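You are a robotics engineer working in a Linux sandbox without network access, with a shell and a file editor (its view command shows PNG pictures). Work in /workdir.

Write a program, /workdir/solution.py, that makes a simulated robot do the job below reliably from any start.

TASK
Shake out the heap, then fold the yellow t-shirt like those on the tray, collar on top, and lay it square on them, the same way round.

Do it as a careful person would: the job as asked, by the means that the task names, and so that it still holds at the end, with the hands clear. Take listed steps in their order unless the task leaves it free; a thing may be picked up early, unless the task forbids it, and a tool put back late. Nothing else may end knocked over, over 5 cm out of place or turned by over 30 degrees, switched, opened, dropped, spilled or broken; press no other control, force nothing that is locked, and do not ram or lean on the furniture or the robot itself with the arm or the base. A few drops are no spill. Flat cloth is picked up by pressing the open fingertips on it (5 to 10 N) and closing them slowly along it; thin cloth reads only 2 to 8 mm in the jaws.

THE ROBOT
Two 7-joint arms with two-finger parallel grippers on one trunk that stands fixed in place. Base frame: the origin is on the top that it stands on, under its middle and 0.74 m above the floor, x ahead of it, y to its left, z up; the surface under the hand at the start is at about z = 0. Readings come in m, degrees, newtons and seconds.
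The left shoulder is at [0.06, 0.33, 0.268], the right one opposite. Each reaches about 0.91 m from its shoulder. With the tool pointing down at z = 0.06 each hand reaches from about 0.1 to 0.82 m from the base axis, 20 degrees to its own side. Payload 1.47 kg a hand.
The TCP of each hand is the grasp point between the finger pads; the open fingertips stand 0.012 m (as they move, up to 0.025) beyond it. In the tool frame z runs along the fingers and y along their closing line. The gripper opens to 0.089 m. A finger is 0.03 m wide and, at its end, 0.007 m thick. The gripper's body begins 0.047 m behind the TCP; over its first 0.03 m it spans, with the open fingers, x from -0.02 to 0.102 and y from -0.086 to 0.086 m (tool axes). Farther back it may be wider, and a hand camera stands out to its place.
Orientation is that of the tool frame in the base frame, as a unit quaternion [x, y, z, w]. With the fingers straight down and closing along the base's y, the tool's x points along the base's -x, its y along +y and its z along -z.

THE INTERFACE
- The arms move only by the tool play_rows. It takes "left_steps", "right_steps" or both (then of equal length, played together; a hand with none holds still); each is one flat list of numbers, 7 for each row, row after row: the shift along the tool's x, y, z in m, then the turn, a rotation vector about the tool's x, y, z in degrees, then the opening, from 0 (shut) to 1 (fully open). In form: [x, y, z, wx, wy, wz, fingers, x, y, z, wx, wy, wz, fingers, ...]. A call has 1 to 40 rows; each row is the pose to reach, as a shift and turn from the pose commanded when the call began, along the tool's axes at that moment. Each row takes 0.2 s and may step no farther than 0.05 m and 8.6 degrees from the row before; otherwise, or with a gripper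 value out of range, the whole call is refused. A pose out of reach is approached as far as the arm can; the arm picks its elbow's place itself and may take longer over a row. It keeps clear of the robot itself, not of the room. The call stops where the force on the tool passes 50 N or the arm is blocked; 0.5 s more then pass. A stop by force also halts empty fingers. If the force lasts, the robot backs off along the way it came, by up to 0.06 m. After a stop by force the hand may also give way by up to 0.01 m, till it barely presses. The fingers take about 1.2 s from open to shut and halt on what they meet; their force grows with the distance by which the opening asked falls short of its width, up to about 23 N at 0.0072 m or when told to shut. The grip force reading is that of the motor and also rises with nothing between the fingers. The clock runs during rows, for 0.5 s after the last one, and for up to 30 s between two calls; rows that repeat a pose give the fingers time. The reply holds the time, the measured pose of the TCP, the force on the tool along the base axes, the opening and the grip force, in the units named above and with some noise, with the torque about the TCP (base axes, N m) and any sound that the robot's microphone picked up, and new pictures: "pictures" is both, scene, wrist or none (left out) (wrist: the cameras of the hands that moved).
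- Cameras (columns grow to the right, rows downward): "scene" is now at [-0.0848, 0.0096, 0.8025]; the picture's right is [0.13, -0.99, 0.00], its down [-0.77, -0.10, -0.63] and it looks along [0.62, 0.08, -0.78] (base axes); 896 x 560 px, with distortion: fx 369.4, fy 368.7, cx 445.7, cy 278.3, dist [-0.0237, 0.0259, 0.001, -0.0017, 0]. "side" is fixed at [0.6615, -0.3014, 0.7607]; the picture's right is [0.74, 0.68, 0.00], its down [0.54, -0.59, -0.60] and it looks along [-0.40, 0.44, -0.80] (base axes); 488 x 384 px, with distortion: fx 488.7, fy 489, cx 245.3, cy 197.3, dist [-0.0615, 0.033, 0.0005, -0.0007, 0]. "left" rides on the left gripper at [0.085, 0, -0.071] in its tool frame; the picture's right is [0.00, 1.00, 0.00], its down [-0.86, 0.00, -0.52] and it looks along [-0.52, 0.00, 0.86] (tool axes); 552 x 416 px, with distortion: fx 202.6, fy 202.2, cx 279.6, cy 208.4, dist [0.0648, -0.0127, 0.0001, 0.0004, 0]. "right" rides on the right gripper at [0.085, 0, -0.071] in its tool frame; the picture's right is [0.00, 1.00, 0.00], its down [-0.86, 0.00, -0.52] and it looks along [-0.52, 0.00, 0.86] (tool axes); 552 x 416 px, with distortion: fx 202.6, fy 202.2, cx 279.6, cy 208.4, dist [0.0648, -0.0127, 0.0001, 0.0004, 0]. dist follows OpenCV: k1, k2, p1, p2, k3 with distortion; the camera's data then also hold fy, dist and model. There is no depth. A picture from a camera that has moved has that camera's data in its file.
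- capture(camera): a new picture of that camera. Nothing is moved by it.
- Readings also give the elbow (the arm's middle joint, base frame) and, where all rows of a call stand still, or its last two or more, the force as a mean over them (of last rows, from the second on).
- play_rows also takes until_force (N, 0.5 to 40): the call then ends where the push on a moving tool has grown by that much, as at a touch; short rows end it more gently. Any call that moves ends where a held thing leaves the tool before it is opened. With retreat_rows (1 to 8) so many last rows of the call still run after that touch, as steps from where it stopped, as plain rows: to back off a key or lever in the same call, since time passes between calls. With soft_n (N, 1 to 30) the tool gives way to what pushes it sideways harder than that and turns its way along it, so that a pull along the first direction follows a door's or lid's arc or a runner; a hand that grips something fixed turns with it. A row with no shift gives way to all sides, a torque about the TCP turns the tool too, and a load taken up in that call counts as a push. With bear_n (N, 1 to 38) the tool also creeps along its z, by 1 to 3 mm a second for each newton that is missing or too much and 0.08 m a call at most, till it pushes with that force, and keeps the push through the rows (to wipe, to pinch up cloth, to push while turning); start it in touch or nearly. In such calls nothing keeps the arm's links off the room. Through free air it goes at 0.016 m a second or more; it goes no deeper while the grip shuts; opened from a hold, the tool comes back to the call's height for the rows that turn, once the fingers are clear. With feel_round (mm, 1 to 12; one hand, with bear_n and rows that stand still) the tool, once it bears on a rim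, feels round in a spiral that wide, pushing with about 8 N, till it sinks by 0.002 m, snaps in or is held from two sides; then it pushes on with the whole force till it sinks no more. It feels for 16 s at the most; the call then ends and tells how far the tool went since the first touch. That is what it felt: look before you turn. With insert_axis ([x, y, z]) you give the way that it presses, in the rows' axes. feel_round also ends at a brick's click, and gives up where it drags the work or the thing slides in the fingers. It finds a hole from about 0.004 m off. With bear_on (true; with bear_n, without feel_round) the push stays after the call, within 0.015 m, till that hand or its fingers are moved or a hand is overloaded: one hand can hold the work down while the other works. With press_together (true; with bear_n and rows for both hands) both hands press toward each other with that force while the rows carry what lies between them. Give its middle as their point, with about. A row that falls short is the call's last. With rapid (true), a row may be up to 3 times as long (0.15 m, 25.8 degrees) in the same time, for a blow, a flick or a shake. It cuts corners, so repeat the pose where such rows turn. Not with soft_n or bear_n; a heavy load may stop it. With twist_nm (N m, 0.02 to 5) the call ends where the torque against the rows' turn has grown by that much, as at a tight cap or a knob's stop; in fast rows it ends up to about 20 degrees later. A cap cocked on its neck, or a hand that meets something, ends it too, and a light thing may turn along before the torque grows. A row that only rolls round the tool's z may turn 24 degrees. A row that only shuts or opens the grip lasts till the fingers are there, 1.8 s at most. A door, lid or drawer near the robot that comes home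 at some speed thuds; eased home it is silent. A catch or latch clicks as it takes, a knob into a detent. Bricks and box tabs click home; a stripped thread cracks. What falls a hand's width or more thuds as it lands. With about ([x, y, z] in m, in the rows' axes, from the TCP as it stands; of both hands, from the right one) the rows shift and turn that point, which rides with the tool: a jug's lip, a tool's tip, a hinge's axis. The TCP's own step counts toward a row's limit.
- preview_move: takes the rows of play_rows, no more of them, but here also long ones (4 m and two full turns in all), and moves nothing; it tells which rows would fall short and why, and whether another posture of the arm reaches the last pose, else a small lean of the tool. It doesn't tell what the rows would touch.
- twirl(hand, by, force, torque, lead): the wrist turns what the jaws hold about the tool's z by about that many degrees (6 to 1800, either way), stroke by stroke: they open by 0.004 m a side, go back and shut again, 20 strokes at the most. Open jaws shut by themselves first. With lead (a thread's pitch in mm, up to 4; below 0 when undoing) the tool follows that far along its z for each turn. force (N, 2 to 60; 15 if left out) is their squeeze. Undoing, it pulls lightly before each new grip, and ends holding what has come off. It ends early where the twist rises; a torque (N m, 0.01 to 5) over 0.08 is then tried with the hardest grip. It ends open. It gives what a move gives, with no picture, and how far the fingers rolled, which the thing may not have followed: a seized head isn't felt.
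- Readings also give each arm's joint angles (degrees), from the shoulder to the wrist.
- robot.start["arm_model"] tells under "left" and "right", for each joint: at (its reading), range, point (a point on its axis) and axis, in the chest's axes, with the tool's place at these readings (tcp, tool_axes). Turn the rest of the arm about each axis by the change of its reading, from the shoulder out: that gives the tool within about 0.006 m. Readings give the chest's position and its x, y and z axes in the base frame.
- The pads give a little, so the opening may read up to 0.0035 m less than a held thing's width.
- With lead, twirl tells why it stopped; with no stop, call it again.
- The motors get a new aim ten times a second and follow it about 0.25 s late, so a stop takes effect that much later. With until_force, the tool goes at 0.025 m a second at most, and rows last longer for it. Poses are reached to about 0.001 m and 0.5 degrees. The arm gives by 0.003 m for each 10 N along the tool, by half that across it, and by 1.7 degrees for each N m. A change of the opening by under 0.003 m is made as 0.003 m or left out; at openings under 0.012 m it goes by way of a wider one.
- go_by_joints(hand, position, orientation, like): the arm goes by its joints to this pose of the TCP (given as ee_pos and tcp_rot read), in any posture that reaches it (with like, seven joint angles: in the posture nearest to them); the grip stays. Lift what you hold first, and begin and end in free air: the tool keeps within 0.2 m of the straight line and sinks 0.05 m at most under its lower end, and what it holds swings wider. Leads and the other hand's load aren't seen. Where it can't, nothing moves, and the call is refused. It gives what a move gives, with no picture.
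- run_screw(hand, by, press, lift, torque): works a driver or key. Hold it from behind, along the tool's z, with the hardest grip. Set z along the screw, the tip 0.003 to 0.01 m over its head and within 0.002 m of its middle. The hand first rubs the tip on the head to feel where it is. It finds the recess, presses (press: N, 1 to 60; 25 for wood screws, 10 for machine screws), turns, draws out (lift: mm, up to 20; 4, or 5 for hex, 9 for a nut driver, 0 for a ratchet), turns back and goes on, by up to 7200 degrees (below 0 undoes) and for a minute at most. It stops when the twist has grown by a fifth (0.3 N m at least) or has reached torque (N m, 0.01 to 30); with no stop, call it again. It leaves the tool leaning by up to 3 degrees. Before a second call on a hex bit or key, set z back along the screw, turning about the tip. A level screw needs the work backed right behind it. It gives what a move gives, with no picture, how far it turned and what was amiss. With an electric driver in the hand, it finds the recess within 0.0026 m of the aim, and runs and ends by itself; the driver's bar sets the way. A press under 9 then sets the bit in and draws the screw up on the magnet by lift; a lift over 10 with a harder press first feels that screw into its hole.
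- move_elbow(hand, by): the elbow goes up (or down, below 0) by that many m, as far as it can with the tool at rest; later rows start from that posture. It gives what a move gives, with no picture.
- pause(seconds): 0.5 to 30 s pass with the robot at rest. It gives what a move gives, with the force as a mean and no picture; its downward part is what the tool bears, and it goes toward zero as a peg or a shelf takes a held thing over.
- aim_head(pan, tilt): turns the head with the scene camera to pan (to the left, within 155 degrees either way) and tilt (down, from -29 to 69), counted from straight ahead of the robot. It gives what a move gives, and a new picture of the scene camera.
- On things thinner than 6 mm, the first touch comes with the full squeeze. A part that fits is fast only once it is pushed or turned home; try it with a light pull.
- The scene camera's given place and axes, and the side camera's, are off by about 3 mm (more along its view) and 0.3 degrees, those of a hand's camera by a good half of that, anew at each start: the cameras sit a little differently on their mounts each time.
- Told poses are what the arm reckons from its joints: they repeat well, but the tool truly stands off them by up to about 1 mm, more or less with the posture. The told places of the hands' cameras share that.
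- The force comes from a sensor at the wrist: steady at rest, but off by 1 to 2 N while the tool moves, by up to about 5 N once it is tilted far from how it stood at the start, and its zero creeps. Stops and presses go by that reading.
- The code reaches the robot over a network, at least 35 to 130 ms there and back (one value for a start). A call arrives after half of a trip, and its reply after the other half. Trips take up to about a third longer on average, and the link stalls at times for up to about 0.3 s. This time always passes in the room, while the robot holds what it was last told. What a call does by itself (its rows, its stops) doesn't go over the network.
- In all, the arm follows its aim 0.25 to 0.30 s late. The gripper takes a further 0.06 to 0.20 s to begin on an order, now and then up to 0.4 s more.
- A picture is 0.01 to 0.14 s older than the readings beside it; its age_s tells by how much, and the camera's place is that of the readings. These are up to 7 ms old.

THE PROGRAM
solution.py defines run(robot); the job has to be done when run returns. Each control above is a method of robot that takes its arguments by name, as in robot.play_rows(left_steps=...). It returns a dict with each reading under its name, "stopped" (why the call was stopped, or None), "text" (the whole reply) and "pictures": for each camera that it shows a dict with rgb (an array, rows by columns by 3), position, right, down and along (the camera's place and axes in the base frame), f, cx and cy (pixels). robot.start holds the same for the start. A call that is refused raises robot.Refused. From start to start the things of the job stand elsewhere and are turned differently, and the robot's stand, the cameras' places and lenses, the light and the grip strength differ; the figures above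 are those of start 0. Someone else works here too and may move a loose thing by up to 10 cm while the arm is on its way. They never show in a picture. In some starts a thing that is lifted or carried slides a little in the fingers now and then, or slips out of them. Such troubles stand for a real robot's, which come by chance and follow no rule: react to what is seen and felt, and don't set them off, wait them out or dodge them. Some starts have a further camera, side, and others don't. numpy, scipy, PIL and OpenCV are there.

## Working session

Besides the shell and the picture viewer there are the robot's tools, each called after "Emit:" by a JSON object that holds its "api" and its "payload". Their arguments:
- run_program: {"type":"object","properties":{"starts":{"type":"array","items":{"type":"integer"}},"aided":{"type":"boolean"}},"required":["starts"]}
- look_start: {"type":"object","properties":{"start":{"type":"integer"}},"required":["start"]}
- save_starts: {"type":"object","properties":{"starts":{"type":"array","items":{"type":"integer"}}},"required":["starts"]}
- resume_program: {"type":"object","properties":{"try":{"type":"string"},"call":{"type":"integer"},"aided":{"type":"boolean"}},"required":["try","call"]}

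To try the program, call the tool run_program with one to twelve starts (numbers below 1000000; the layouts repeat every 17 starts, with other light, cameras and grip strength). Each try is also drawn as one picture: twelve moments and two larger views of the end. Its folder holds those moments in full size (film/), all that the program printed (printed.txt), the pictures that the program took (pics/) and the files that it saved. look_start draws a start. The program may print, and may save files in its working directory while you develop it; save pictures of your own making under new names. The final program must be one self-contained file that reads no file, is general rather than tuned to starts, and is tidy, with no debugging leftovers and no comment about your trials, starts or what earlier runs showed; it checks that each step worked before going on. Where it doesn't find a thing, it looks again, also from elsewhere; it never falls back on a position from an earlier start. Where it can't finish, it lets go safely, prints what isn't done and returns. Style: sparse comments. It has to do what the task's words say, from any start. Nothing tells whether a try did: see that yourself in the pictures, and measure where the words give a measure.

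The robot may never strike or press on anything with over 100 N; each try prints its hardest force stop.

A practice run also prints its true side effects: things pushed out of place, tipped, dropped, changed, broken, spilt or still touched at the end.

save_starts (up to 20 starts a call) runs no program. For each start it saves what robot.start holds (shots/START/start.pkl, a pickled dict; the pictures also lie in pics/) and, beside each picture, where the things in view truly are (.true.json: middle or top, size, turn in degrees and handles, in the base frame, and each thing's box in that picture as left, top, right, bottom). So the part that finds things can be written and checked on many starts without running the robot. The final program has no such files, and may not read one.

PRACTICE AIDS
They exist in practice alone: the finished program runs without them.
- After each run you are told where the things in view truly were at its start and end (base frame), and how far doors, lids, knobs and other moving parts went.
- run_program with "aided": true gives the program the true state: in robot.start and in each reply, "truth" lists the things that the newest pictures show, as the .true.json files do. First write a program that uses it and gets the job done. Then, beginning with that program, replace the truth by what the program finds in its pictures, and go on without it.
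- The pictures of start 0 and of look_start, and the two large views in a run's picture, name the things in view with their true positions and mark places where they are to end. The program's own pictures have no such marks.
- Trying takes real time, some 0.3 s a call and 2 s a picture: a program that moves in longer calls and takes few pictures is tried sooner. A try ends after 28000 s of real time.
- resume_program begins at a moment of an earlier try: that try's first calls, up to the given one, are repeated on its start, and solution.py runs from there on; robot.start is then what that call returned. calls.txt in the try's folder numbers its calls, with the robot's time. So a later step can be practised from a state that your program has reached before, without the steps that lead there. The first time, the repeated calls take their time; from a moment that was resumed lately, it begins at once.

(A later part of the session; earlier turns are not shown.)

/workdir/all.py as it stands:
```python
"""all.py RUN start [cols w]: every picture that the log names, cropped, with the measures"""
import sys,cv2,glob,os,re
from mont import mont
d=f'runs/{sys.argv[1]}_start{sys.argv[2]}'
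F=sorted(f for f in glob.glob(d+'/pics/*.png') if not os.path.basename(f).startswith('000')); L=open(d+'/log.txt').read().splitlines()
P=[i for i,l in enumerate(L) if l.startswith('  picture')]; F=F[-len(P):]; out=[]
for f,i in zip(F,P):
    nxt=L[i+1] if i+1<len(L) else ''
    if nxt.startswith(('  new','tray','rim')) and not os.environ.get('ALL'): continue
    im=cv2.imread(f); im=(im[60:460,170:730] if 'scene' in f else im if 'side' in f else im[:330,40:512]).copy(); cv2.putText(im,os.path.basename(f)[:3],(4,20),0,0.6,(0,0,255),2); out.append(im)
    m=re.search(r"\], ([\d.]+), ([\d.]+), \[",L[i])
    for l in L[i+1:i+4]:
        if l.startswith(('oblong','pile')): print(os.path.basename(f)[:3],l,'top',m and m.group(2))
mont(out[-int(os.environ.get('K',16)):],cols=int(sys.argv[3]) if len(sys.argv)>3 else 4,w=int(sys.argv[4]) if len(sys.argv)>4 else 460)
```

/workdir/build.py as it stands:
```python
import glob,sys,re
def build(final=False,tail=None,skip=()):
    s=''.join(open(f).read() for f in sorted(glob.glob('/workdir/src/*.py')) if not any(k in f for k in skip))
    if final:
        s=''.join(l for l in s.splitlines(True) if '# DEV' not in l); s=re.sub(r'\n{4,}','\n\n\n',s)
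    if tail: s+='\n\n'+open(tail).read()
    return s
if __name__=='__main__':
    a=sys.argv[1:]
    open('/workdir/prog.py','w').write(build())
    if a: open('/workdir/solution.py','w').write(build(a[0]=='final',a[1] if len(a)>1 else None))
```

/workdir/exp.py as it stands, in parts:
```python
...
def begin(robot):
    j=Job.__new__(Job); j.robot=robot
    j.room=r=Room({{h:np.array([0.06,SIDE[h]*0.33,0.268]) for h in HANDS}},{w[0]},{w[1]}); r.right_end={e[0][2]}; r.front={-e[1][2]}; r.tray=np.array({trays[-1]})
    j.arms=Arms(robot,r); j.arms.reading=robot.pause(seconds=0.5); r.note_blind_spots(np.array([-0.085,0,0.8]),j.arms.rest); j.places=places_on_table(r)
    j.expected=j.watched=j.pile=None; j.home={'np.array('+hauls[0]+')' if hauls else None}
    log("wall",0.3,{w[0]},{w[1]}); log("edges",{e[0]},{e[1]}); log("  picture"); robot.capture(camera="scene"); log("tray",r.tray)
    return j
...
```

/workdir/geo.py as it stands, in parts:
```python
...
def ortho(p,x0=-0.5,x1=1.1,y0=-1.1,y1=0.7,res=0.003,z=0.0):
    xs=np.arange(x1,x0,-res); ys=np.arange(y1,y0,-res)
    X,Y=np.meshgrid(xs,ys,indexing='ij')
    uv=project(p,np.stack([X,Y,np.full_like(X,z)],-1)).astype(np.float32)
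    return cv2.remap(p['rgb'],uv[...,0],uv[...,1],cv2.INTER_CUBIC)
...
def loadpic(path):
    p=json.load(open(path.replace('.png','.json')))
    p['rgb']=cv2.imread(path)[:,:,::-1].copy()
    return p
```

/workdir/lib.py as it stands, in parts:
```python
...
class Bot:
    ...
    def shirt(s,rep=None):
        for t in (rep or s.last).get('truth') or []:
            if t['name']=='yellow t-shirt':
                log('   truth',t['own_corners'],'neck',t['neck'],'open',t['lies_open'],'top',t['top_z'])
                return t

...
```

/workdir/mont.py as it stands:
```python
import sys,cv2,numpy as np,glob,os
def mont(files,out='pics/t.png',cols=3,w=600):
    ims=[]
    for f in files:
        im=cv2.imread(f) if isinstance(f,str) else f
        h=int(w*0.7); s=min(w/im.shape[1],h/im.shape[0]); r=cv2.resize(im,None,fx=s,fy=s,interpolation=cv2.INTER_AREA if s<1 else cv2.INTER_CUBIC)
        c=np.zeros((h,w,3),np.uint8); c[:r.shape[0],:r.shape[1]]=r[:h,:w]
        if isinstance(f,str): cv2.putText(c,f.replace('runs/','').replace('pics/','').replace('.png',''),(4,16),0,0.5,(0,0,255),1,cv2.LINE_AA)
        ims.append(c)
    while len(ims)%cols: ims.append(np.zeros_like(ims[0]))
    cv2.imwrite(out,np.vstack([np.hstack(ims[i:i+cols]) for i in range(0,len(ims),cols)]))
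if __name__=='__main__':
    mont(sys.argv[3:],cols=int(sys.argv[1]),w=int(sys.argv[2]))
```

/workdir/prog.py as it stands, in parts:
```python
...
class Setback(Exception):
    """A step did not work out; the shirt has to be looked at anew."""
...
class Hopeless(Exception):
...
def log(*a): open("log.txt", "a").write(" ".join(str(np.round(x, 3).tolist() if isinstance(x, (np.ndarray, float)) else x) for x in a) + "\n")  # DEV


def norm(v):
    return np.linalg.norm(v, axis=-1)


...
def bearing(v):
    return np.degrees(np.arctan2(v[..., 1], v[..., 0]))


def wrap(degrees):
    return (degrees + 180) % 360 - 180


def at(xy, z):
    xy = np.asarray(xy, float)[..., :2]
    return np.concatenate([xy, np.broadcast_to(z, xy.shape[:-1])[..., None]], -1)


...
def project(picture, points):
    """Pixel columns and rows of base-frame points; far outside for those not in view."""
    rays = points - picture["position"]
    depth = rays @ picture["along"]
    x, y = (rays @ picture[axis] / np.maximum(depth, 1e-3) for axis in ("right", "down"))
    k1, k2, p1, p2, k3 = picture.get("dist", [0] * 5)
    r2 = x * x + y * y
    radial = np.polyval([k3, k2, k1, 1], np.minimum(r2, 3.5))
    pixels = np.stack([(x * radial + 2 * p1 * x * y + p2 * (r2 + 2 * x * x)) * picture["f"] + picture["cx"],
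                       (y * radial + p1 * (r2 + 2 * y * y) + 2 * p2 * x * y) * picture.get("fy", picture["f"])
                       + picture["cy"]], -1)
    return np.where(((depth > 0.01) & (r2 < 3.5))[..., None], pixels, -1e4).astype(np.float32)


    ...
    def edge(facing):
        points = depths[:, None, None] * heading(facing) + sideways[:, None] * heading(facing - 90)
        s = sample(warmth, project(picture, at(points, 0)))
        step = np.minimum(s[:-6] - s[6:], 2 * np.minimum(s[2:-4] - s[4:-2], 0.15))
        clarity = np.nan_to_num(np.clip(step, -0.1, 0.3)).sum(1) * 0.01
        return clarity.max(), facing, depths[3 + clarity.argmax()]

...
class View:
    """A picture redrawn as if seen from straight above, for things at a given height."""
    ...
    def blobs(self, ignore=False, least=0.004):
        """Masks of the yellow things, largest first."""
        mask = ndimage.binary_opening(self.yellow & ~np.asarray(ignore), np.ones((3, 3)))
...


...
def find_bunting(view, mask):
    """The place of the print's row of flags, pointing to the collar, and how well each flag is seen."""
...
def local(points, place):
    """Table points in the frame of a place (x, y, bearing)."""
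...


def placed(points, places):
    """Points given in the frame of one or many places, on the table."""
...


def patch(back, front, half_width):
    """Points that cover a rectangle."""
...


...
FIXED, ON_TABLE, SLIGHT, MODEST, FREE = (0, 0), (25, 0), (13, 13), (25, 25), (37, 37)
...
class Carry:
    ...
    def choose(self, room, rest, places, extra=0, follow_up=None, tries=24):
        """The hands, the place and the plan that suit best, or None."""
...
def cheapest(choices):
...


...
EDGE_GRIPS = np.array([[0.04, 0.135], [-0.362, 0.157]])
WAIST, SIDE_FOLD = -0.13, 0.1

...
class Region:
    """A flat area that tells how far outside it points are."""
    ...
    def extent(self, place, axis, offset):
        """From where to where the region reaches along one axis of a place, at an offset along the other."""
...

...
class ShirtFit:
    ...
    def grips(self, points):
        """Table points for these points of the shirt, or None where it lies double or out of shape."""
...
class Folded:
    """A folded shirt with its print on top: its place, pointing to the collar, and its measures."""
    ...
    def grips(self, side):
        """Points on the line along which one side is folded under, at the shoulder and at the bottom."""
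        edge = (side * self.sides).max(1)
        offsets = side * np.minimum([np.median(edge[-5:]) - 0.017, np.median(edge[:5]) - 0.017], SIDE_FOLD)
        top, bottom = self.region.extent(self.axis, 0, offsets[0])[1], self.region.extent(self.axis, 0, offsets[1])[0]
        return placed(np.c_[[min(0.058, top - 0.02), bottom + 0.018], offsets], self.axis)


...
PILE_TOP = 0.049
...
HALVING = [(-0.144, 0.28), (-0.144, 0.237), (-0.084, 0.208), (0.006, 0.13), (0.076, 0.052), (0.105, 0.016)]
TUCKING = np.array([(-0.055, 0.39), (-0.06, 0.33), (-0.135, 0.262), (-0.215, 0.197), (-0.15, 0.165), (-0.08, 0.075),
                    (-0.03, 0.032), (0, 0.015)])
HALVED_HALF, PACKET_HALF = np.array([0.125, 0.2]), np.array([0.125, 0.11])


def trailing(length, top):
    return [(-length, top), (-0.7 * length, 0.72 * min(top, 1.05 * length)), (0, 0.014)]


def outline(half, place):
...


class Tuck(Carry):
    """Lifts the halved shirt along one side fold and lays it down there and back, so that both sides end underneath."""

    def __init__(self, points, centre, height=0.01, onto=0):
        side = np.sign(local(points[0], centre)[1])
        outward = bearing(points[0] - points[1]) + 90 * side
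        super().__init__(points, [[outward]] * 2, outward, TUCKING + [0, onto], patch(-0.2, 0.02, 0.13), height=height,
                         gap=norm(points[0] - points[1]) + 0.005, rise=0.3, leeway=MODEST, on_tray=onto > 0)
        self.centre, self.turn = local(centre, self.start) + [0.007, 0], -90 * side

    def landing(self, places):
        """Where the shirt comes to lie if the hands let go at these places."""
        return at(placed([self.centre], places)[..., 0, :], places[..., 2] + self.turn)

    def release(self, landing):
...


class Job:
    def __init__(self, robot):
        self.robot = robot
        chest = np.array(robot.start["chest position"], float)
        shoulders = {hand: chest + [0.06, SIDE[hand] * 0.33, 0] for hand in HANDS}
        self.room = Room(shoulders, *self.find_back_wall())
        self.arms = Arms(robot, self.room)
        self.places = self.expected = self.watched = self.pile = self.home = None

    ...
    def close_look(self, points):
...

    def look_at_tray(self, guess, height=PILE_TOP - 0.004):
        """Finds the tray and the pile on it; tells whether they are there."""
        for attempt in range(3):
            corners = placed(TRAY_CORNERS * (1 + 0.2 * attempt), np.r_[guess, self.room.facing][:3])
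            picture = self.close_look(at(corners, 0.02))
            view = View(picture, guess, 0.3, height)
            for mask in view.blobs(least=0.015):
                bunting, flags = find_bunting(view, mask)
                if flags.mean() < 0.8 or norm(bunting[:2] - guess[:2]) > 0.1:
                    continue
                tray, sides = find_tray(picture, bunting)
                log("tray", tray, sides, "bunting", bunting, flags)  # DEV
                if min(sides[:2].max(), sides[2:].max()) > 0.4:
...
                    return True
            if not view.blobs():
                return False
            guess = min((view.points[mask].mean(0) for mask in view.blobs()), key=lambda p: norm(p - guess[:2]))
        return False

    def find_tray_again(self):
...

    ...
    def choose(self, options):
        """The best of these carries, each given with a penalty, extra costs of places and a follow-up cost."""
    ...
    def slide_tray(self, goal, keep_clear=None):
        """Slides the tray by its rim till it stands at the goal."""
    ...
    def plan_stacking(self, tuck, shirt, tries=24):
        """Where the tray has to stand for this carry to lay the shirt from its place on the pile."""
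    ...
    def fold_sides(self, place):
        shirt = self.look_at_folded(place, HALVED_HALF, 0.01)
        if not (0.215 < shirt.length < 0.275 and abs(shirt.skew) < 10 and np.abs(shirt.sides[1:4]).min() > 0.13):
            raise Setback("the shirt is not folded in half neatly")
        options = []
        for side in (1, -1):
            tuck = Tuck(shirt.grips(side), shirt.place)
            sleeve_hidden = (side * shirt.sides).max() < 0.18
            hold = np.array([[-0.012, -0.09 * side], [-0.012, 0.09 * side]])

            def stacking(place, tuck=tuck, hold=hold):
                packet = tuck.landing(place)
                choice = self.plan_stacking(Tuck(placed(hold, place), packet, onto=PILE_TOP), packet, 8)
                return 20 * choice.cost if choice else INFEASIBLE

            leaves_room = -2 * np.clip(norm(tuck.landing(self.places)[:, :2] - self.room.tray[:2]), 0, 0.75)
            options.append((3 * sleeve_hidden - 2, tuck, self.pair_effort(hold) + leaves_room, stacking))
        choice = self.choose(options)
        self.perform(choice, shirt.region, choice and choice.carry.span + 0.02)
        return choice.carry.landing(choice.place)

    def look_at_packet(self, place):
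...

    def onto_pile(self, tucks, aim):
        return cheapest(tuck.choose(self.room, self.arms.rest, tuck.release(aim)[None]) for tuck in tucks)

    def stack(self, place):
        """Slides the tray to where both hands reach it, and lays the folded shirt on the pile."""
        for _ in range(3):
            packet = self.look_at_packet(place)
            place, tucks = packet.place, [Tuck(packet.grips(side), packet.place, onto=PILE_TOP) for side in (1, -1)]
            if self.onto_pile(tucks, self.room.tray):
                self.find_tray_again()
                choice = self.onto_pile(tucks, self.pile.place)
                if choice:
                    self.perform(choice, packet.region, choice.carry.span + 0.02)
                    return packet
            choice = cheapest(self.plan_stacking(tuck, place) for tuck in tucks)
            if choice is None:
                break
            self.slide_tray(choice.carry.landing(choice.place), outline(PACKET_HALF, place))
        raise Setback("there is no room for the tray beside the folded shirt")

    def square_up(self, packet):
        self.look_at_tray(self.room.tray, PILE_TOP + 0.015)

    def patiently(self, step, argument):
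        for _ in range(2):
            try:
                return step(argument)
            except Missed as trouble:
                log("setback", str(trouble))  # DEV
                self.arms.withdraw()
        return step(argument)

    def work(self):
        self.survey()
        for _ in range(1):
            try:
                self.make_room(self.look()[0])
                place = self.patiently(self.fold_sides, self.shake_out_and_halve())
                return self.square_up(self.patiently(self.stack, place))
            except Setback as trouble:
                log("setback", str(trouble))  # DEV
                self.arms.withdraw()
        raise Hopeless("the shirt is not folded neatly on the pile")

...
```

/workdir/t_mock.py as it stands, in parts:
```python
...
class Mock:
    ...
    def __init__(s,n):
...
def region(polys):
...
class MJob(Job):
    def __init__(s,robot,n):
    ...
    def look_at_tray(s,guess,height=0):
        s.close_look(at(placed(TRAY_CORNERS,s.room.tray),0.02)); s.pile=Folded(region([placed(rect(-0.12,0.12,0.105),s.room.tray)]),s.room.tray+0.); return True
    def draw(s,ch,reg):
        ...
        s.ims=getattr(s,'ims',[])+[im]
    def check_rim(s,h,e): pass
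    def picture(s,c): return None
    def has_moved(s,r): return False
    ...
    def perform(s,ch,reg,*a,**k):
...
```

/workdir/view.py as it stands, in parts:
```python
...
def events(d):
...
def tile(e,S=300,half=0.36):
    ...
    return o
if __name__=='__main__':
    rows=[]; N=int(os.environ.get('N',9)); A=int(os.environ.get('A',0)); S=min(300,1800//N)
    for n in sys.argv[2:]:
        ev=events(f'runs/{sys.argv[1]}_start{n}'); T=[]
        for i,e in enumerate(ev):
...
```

```bash
cd /workdir; grep -v '^    [lr] \|travel [0-9.]*$' runs/024_start2/log.txt | cut -c1-230; python3 all.py 024 2
```

```text
wall 0.3 44.25 0.53
edges [0.166, -45.75, 0.968] [0.184, -134.75, 0.268]
  picture
tray [0.505, -0.625, 43.45]
  picture scene [('yellow', [[0.427, 0.079, 0.011], [0.125, -0.078, 0.003], [0.389, -0.353, 0.001], [0.663, -0.2, 0.008]], [0.492, -0.42, 0.002], 0.88, 0.023, [0.399, -0.221, 0.005], None), ('folded', None, None, None, None, [0.50
cloth [0.398, -0.2] area 0.997 bunting [0.44, -0.33, 300.859] [1.1200000047683716, 1.121999979019165, 1.1490000486373901, 1.093999981880188, 1.0540000200271606]
waist [[0.148, 0.148, 0.151], [0.189, 0.187, 0.187]] turn -3.947
carry ('right', 'left') from [[0.265, -0.278], [0.513, -0.141]] to [0.328, -0.079, 119.25] travel -0.144 cost 1.022 2.988
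  picture scene [('yellow', [[0.427, 0.079, 0.011], [0.125, -0.078, 0.003], [0.389, -0.353, 0.001], [0.663, -0.2, 0.008]], [0.492, -0.42, 0.002], 0.88, 0.023, [0.399, -0.221, 0.005], None), ('folded', None, None, None, None, [0.50
  new cloth 0.0
  picture scene [('yellow', [[0.524, -0.082, 0.061], [0.246, -0.25, 0.048], [0.269, -0.27, 0.113], [0.571, -0.097, 0.123]], [0.395, -0.21, 0.051], 0.11, 0.289, [0.401, -0.204, 0.172], None)]
  picture left [('yellow', [[0.511, -0.061, 0.001], [0.242, -0.239, 0.008], [0.224, -0.194, 0.006], [0.523, 0.008, 0.003]], [0.379, -0.183, 0.004], 0.48, 0.045, [0.326, -0.071, 0.008], None), ('folded', None, None, None, None, [0.
cloth [0.332, -0.075] area 0.519 bunting [0.328, -0.095, 297.372] [1.1419999599456787, 1.1419999599456787, 1.1540000438690186, 1.1349999904632568, 1.1440000534057617]
oblong [0.322, -0.084, 298.787] size 0.24 0.388 bulge 0.031 off 0.019 skew 2.83
carry ('right', 'left') from [[0.443, -0.098], [0.359, 0.055]] to [0.402, 0.161, 44.25] travel -0.055 cost -1.376 3.495
  picture scene [('yellow', [[0.511, -0.061, 0.001], [0.242, -0.239, 0.008], [0.224, -0.194, 0.006], [0.523, 0.008, 0.003]], [0.379, -0.183, 0.004], 0.48, 0.045, [0.326, -0.071, 0.008], None)]
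  new cloth 0.0
  picture scene [('yellow', [[0.433, 0.05, 0.303], [0.452, 0.046, 0.134], [0.364, 0.091, 0.041], [0.415, 0.141, 0.248]], [0.444, 0.024, 0.301], 0.1, 0.399, [0.363, 0.118, 0.268], None)]
  picture right [('yellow', [[0.417, 0.039, 0.004], [0.392, -0.01, 0.002], [0.367, 0.097, 0.001], [0.351, 0.077, 0.01]], [0.431, 0.008, 0.004], 0.28, 0.038, [0.341, 0.096, 0.013], None)]
cloth [0.346, 0.093] area 0.274 bunting [0.357, 0.081, 314.831] [1.13100004196167, 1.1390000581741333, 1.1540000438690186, 1.0950000286102295, 1.121000051498413]
oblong [0.347, 0.092, 314.744] size 0.235 0.198 bulge 0.008 off 0.001 skew -0.173
haul right 1 [0.505, -0.625, 43.45] [0.471, -0.235, -45.75] 0.01
  picture right [('yellow', [[0.417, 0.039, 0.004], [0.392, -0.01, 0.002], [0.367, 0.097, 0.001], [0.351, 0.077, 0.01]], [0.431, 0.008, 0.004], 0.28, 0.038, [0.341, 0.096, 0.013], None), ('folded', None, None, None, None, [0.502, 
rim [0.504, -0.624, 43.45] [-0.0, 0.001] [0.7829999923706055, 0.003000000026077032, 0.08100000023841858, 0.9480000138282776]
  picture right [('yellow', [[0.417, 0.039, 0.004], [0.392, -0.01, 0.002], [0.367, 0.097, 0.001], [0.351, 0.077, 0.01]], [0.431, 0.008, 0.004], 0.28, 0.038, [0.341, 0.096, 0.013], None), ('folded', None, None, None, None, [0.466, 
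rim [0.472, -0.236, -45.5] [0.001, 0.0] [0.7689999938011169, 0.04399999976158142, 0.18299999833106995, 0.9089999794960022]
  picture right [('yellow', [[0.417, 0.039, 0.004], [0.392, -0.01, 0.002], [0.367, 0.097, 0.001], [0.351, 0.077, 0.01]], [0.431, 0.008, 0.004], 0.28, 0.038, [0.341, 0.096, 0.013], None)]
cloth [0.346, 0.093] area 0.267 bunting [0.358, 0.082, 314.625] [1.125, 1.1380000114440918, 1.1540000438690186, 1.093000054359436, 1.1269999742507935]
oblong [0.346, 0.093, 315.035] size 0.231 0.197 bulge 0.006 off -0.0 skew 0.82
  picture right [('yellow', [[0.417, 0.039, 0.004], [0.392, -0.01, 0.002], [0.367, 0.097, 0.001], [0.351, 0.077, 0.01]], [0.431, 0.008, 0.004], 0.28, 0.038, [0.341, 0.096, 0.013], None), ('folded', None, None, None, None, [0.466, 
tray [0.469, -0.232, 314.829] [0.8880000114440918, 0.5609999895095825, 0.949999988079071, 0.42100000381469727] bunting [0.471, -0.227, 316.679] [1.128999948501587, 1.1239999532699585, 1.1549999713897705, 1.0299999713897705, 1.1189
pile [0.466, -0.229, 315.11] 0.219 0.2 -0.005 -3.138
carry ('right', 'left') from [[0.341, -0.017], [0.224, 0.107]] to [0.409, -0.275, 225.11] travel -0.055 cost 0.715 4.811
  picture scene [('yellow', [[0.417, 0.039, 0.004], [0.392, -0.01, 0.002], [0.367, 0.097, 0.001], [0.351, 0.077, 0.01]], [0.431, 0.008, 0.004], 0.28, 0.038, [0.341, 0.096, 0.013], None), ('folded', None, None, None, None, [0.466, 
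  new cloth 0.0
  picture scene [('yellow', [[0.513, -0.298, 0.17], [0.521, -0.324, 0.384], [0.453, -0.254, 0.286], [0.475, -0.236, 0.106]], [0.544, -0.317, 0.361], 0.08, 0.455, [0.45, -0.236, 0.324], None), ('folded', None, None, None, None, [0.
  picture scene [('yellow', [[0.553, -0.258, 0.051], [0.524, -0.322, 0.051], [0.528, -0.192, 0.062], [0.483, -0.235, 0.05]], [0.553, -0.311, 0.056], 0.28, 0.087, [0.473, -0.213, 0.061], None), ('folded', None, None, None, None, [0
  picture right [('yellow', [[0.553, -0.258, 0.051], [0.524, -0.322, 0.051], [0.528, -0.192, 0.062], [0.483, -0.235, 0.05]], [0.553, -0.311, 0.056], 0.28, 0.087, [0.473, -0.213, 0.061], None), ('folded', None, None, None, None, [0
tray [0.469, -0.232, 314.533] [0.8349999785423279, 0.3779999911785126, 0.2759999930858612, 0.28299999237060547] bunting [0.475, -0.244, 316.333] [1.1109999418258667, 1.1119999885559082, 1.1490000486373901, 0.9829999804496765, 1.10
  picture right [('yellow', [[0.553, -0.258, 0.051], [0.524, -0.322, 0.051], [0.528, -0.192, 0.062], [0.483, -0.235, 0.05]], [0.553, -0.311, 0.056], 0.28, 0.087, [0.473, -0.213, 0.061], None), ('folded', None, None, None, None, [0
tray [0.473, -0.233, 314.686] [0.9710000157356262, 0.052000001072883606, 0.20200000703334808, 0.5080000162124634] bunting [0.478, -0.241, 316.486] [1.1080000400543213, 1.0980000495910645, 1.149999976158142, 0.9950000047683716, 1.1
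pile [0.479, -0.225, 317.981] 0.236 0.212 0.013 2.989
122 oblong [0.322, -0.084, 298.787] size 0.24 0.388 bulge 0.031 off 0.019 skew 2.83 top 0.045
140 oblong [0.347, 0.092, 314.744] size 0.235 0.198 bulge 0.008 off 0.001 skew -0.173 top 0.038
153 oblong [0.346, 0.093, 315.035] size 0.231 0.197 bulge 0.006 off -0.0 skew 0.82 top 0.038
```

View /workdir/pics/t.png

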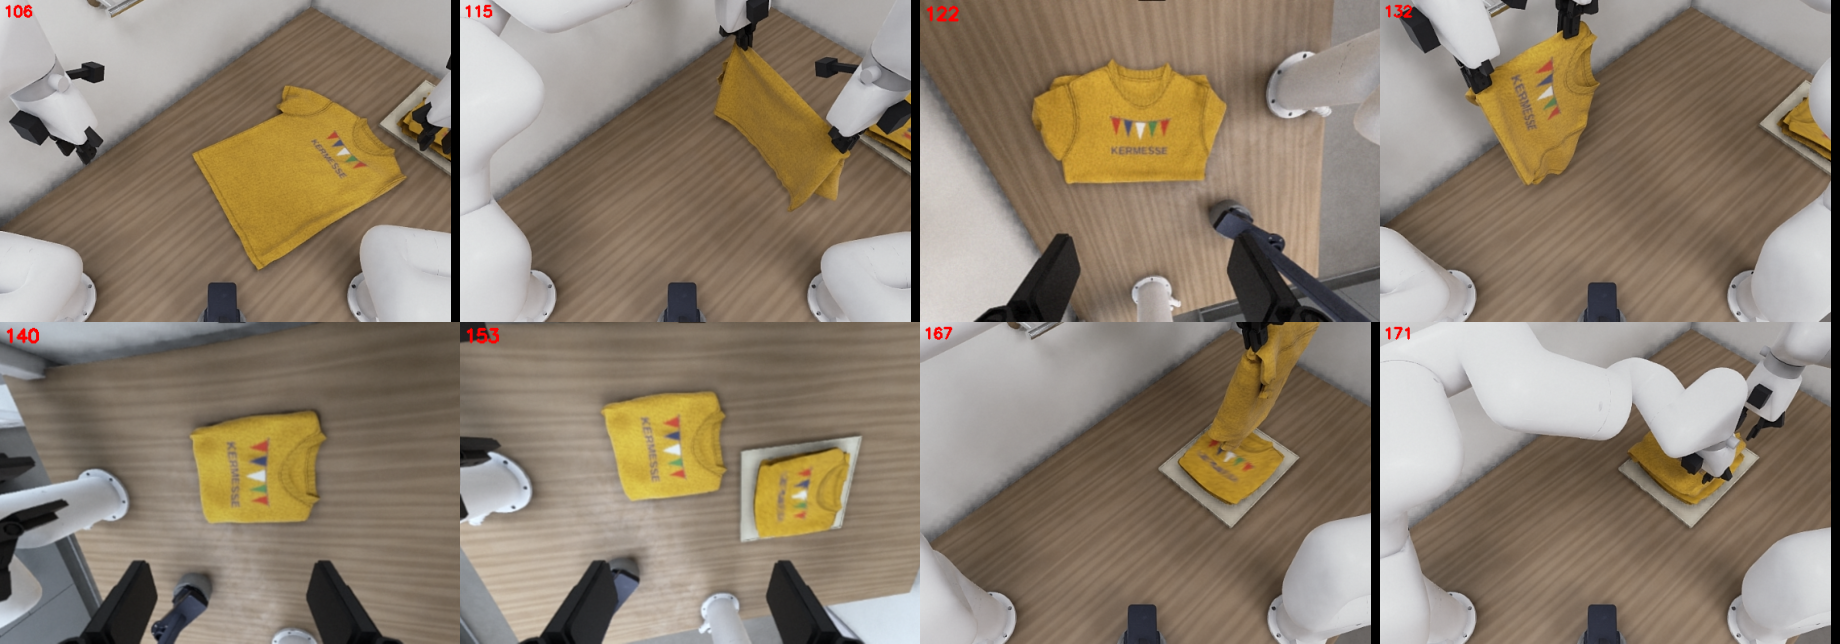

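View /workdir/runs/024_start2/film.png

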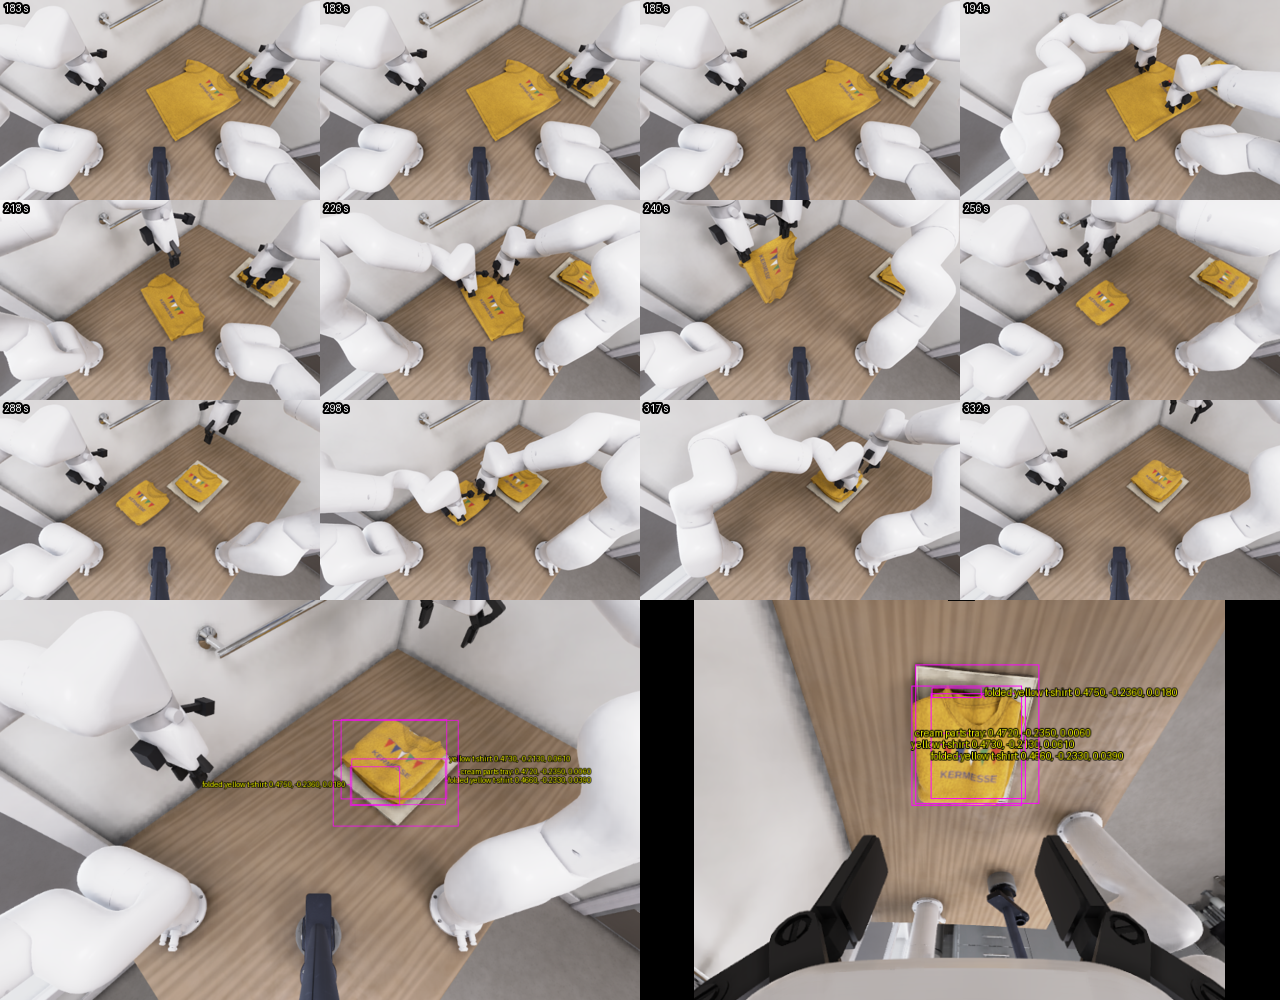

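```bash
cd /workdir; ls runs/024_start2/pics | tail -12; ls runs/024_start2/film | tail -5; python3 - <<'EOF'
import cv2,glob,numpy as np
from geo import *
F=sorted(glob.glob('runs/024_start2/pics/*.png'))
T=[]
for f,h in ((F[-6],0.045),(F[-2],0.07),(F[-1],0.07)):
    print(f)
    o=ortho(loadpic(f),0.47-0.22,0.47+0.22,-0.23-0.22,-0.23+0.22,0.0008,h)[:550,:550,::-1].copy(); T.append(o)
cv2.imwrite('pics/t.png',np.hstack(T))
EOF
```

```text
157_right.json
157_right.png
161_scene.json
161_scene.png
167_scene.json
167_scene.png
171_scene.json
171_scene.png
175_right.json
175_right.png
177_right.json
177_right.png
07_256s.png
08_288s.png
09_298s.png
10_317s.png
11_332s.png
runs/024_start2/pics/157_right.png
runs/024_start2/pics/175_right.png
runs/024_start2/pics/177_right.png
```

View /workdir/pics/t.png

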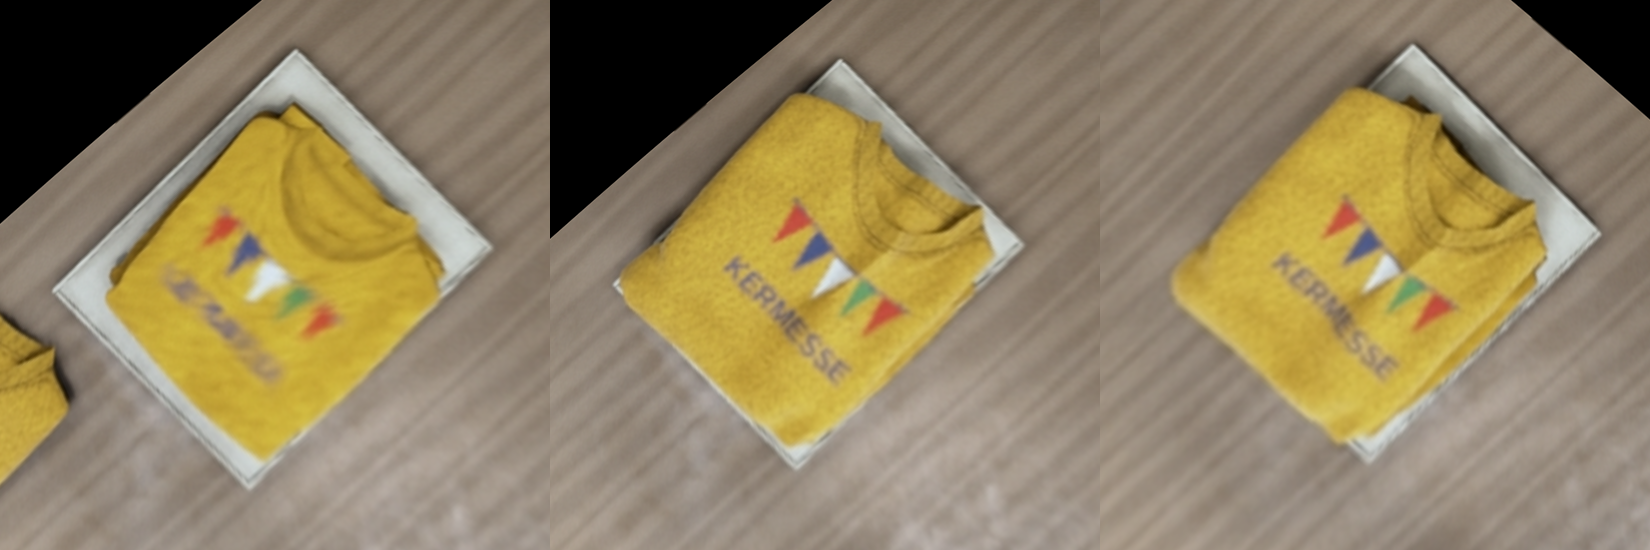

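```bash
cd /workdir; cat > top.py <<'EOF'
"""top.py RUN starts: last close looks at the pile, redrawn in the true frame of its top shirt"""
import sys,re,glob,os,cv2,numpy as np
from geo import loadpic
from prog import *
from view import events
def pile_tile(e,h,S=440,cell=0.0008,label=''):
    tr=eval(e['l'][0].split(' ',4)[4]); P=[t for t in tr if t[0]=='folded']
    if not P: return None
    t=max(P,key=lambda t:t[5][2]); pl=np.r_[t[5][:2],t[6]+90]
    p=loadpic(e['f']); p={x:np.array(v) if isinstance(v,list) else v for x,v in p.items()}
    g=(S/2-np.moveaxis(np.indices((S,S)),0,-1))*cell
    o=cv2.remap(p['rgb'],project(p,at(placed(g.reshape(-1,2),pl).reshape(S,S,2),h)),None,cv2.INTER_CUBIC)[...,::-1].copy()
    for m,c in ((0,(255,0,0)),(0.025,(0,0,255)),(-0.025,(0,0,255))):
        a=np.array([0.1075+m,0.122+m])/cell; cv2.rectangle(o,(S/2-a).round().astype(int),(S/2+a).round().astype(int),c,1)
    y=[t for t in tr if t[0]=='yellow']
    if y: cv2.circle(o,(S/2-local(np.array(y[0][2]),pl)[::-1]/cell).round().astype(int),4,(0,160,0),-1); cv2.circle(o,(S/2-local(np.array(y[0][5]),pl)[::-1]/cell).round().astype(int),4,(160,0,160),-1); label+=' z%.3f'%y[0][4]
    cv2.circle(o,(S/2-local(p['position'],pl)[::-1]/cell).round().astype(int),6,(0,0,0),1)
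    cv2.putText(o,label,(4,16),0,0.55,(0,0,0),3,cv2.LINE_AA); cv2.putText(o,label,(4,16),0,0.55,(255,255,255),1,cv2.LINE_AA)
    return o
if __name__=='__main__':
    T=[]; K=int(os.environ.get('K',1))
    for n in sys.argv[2:]:
        ev=[e for e in events(f'runs/{sys.argv[1]}_start{n}') if len(e['l'])>1 and e['l'][1].startswith(('tray','stacked')) and 'scene' not in e['f']]
        for e in ev[-K:]:
            o=pile_tile(e,float(os.environ.get('H',0.062)),label=n+':'+e['n'])
            if o is not None: T.append(o)
    C=min(4,len(T)); T+=[T[0]*0]*(-len(T)%C); cv2.imwrite('pics/t.png',np.vstack([np.hstack(T[i:i+C]) for i in range(0,len(T),C)]))
EOF
K=3 python3 top.py 024 2
```

```text
(no output)
```

View /workdir/pics/t.png

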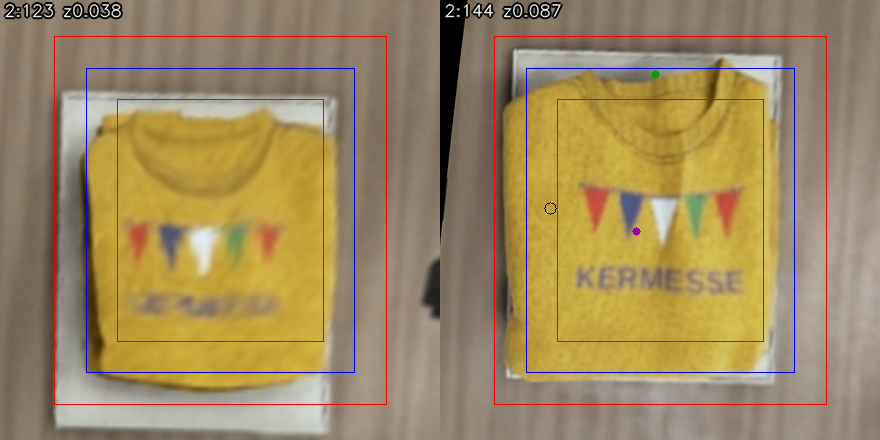

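```bash
cd /workdir; cat > ed.py <<'EOF'
def sub(f,a,b,cnt=1):
    s=open(f).read(); assert a in s,(f,a); open(f,'w').write(s.replace(a,b,cnt))
def cut(f,a,b,new):
    s=open(f).read(); i=s.index(a); j=s.index(b,i) if b else len(s); open(f,'w').write(s[:i]+new+s[j:])
A,B,C,D,E,F,G,H,J=['src/'+n+'.py' for n in 'a_base b_see c_arm d_room e_plan f_arms g_carry h_shirt i_job'.split()]
EOF
python3 - <<'EOF'
from ed import *
sub(H,'WAIST, SIDE_FOLD = -0.13, 0.1','WAIST, SIDE_FOLD = -0.134, 0.105')
sub(H,'''np.minimum([np.median(edge[-5:]) - 0.017, np.median(edge[:5]) - 0.017], SIDE_FOLD)
        top, bottom = self.region.extent(self.axis, 0, offsets[0])[1], self.region.extent(self.axis, 0, offsets[1])[0]
''','''np.minimum([np.median(edge[-5:]) - 0.011, np.median(edge[:5]) - 0.011], SIDE_FOLD)
        bottom, top = (self.region.extent(self.axis, 0, y - side * 0.008)[end] for end, y in enumerate(offsets[::-1]))
''')
cut(J,'TUCKING = ','def trailing','''TUCKING = np.array([(-0.055, 0.39), (-0.06, 0.33), (-0.135, 0.262), (-0.215, 0.197), (-0.15, 0.165), (-0.08, 0.075),
                    (-0.03, 0.032), (0, 0.015)])
TUCK_SHARES = np.array([1, 1, 1, 1, 1, 0.5, 0.2, 0])
HALVED_HALF, PACKET_HALF = np.array([0.125, 0.2]), np.array([0.122, 0.108])


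''')
cut(J,'    def __init__(self, points, centre, height=0.01','    def landing','''    def __init__(self, points, centre, height=0.01, onto=0, widen=0.0):
        side = np.sign(local(points[0], centre)[1])
        outward = bearing(points[0] - points[1]) + 90 * side
        profile = TUCKING + np.c_[-widen * TUCK_SHARES, np.full(len(TUCKING), onto)]
        super().__init__(points, [[outward]] * 2, outward, profile, patch(-0.215, 0.02, 0.13), height=height,
                         gap=norm(points[0] - points[1]) + 0.005, rise=0.3, leeway=MODEST, on_tray=onto > 0)
        self.centre, self.turn = np.array([-0.102, local(centre, self.start)[1]]), -90 * side

''')
sub(J,'tuck = Tuck(shirt.grips(side), shirt.place)','tuck = Tuck(shirt.grips(side), shirt.place, widen=0.025)')
sub(J,'hold = np.array([[-0.012, -0.09 * side], [-0.012, 0.09 * side]])','hold = np.array([[-0.005, -0.088 * side], [-0.005, 0.088 * side]])')
sub(J,'''                    self.room.tray, self.pile = tray, Folded(Region(mask, view.origin, view.cell), bunting)
                    log("pile", self.pile.place, self.pile.length, self.pile.width, self.pile.off_centre, self.pile.skew)  # DEV
''','''                    self.room.tray, self.top = tray, Folded(Region(mask, view.origin, view.cell), bunting)
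                    log("pile", self.top.place, self.top.length, self.top.width, self.top.off_centre, self.top.skew)  # DEV
''')
sub(J,'self.watched = self.pile = self.home','self.watched = self.top = self.home')
cut(J,'    def onto_pile','    def patiently','''    def onto_pile(self, tucks, aim):
        return cheapest(tuck.choose(self.room, self.arms.rest, tuck.release(aim)[None]) for tuck in tucks)

    def stack(self, place):
        """Slides the tray to where both hands reach it and lays the folded shirt on the pile; tells where that is."""
        for _ in range(3):
            packet = self.look_at_packet(place)
            place, tucks = packet.place, [Tuck(packet.grips(side), packet.place, onto=PILE_TOP) for side in (1, -1)]
            if self.onto_pile(tucks, self.room.tray):
                self.find_tray_again()
                pile = self.room.tray + 0.6 * wrap(self.top.place - self.room.tray)
                choice = self.onto_pile(tucks, pile)
                if choice:
                    self.perform(choice, packet.region, choice.carry.span + 0.02)
                    return packet, pile
            choice = cheapest(self.plan_stacking(tuck, place) for tuck in tucks)
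            if choice is None:
                break
            self.slide_tray(choice.carry.landing(choice.place), outline(PACKET_HALF, place))
        raise Setback("there is no room for the tray beside the folded shirt")

    def square_up(self, packet, pile):
        """Checks how the shirt lies on the pile, and lays it anew if it is not square on it."""
        for attempt in range(3):
            view = View(self.close_look(at(outline(PACKET_HALF + 0.025, pile), 0.06)), pile, 0.3, PILE_TOP + 0.015)
            mask = view.blobs()[0]
            top = Folded(Region(mask, view.origin, view.cell), find_bunting(view, mask)[0])
            points = local(top.region.points, pile)
            log("stacked", "x", np.percentile(points[:, 0], [0.3, 99.7]), "y", np.percentile(points[:, 1], [0.3, 99.7]), "print", local(top.bunting, pile), float(wrap(top.bunting[2] - pile[2])), "was", local(packet.bunting, packet.place))  # DEV
            return

''')
sub(J,'return self.square_up(self.patiently(self.stack, place))','return self.square_up(*self.patiently(self.stack, place))')
sub('exp.py','j.pile=None','j.top=None')
sub('t_mock.py','s.pile=Folded','s.top=Folded')
sub('t_mock.py','    def check_rim(s,h,e): pass','    def check_rim(s,h,e): pass\n    def square_up(s,*a): pass')
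EOF
python3 build.py; timeout 300 python3 t_mock.py "[0,8]"; N=10 python3 view.py 022 8 16 1
```

```text
0 tray [ 0.49 -0.51 47.  ] r:0.50/0.3 r:0.60/0.5 rl:0.36/1.4 lr:0.39/1.9 lr:0.14/0.7 lr:0.08/-1.3 lr:0.06/0.7 sim 245 cpu 13
8 tray [ 0.  -0.6  0. ] l:0.50/0.3 r:0.60/0.7 rl:0.30/3.4 rl:0.30/4.9 lr:0.35f/4.0 lr:0.35f/5.2 lr:0.14/2.3 lr:0.08/3.2 lr:0.06/3.1 sim 344 cpu 44
```

View /workdir/pics/t.png

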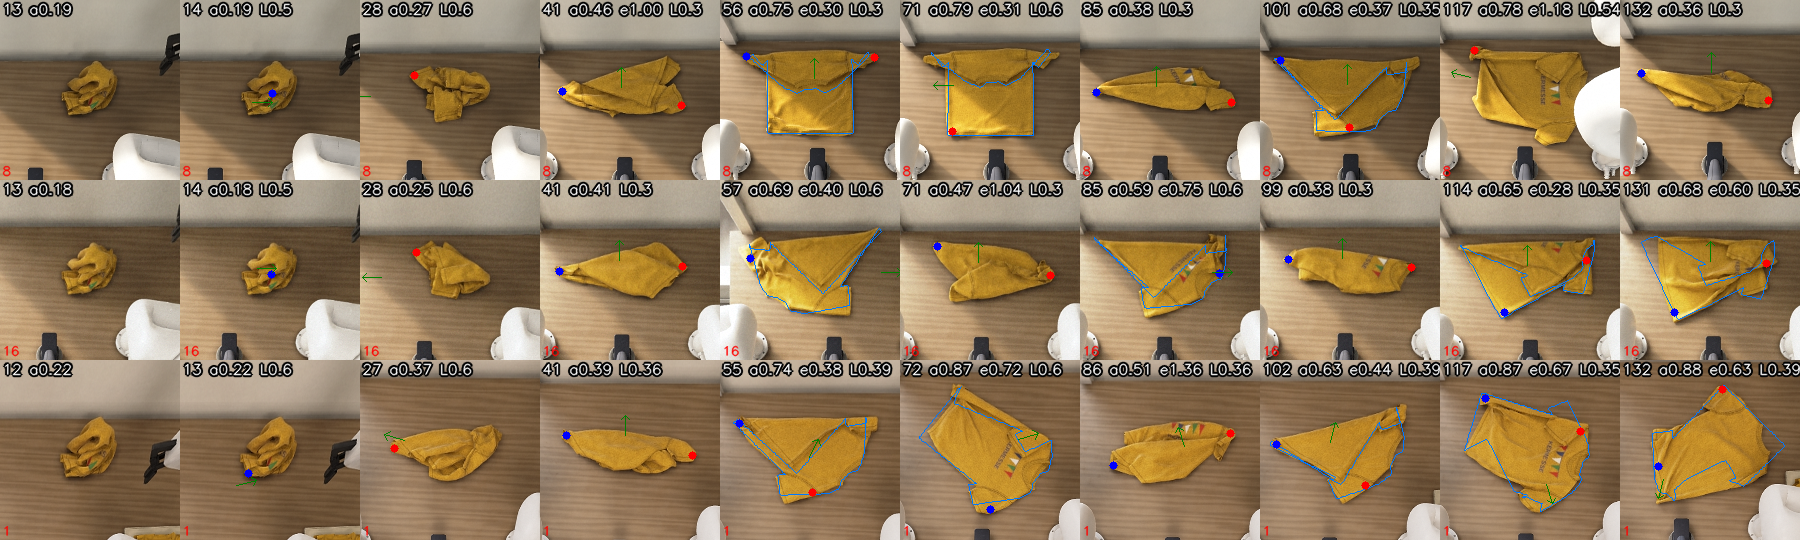

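```bash
cd /workdir; cat > big.py <<'EOF'
"""big.py RUN start:call[+] ... : large tiles of looks; with + also the hanging picture that follows"""
import sys,cv2,numpy as np,re,os
from view import events,tile
T=[]; S=int(os.environ.get('S',450))
for a in sys.argv[2:]:
    n,call=a.rstrip('+').split(':'); ev=events(f'runs/{sys.argv[1]}_start{n}'); k=[i for i,e in enumerate(ev) if e['n']==call][0]
    o=tile(ev[k],S,0.33)
    try:
        y=[t for t in eval(ev[k]['l'][0].split(' ',4)[4]) if t[0]=='yellow'][0]; c=eval(re.search(r'\[.*?\]',[l for l in ev[k]['l'] if l.startswith('cloth')][-1]).group()); res=0.66/S
        for p,t in zip(y[1]+[y[2]],'HHSSN'): cv2.putText(o,t,(int((c[1]+0.33-p[1])/res)-5,int((c[0]+0.33-p[0])/res)+5),0,0.5,(200,0,200),2)
    except Exception as e: pass
    T.append(o)
    if a.endswith('+'): T.append(cv2.resize(cv2.imread(ev[k+2]['f'])[:560,168:728],(S,S),interpolation=cv2.INTER_AREA))
C=min(len(T),1800//S); T+=[T[0]*0]*(-len(T)%C); cv2.imwrite('pics/t.png',np.vstack([np.hstack(T[i:i+C]) for i in range(0,len(T),C)]))
EOF
python3 big.py 022 16:57 16:85 16:114+ 16:131 8:101+ 8:117 1:55+ 1:72 1:117
```

```text
(no output)
```

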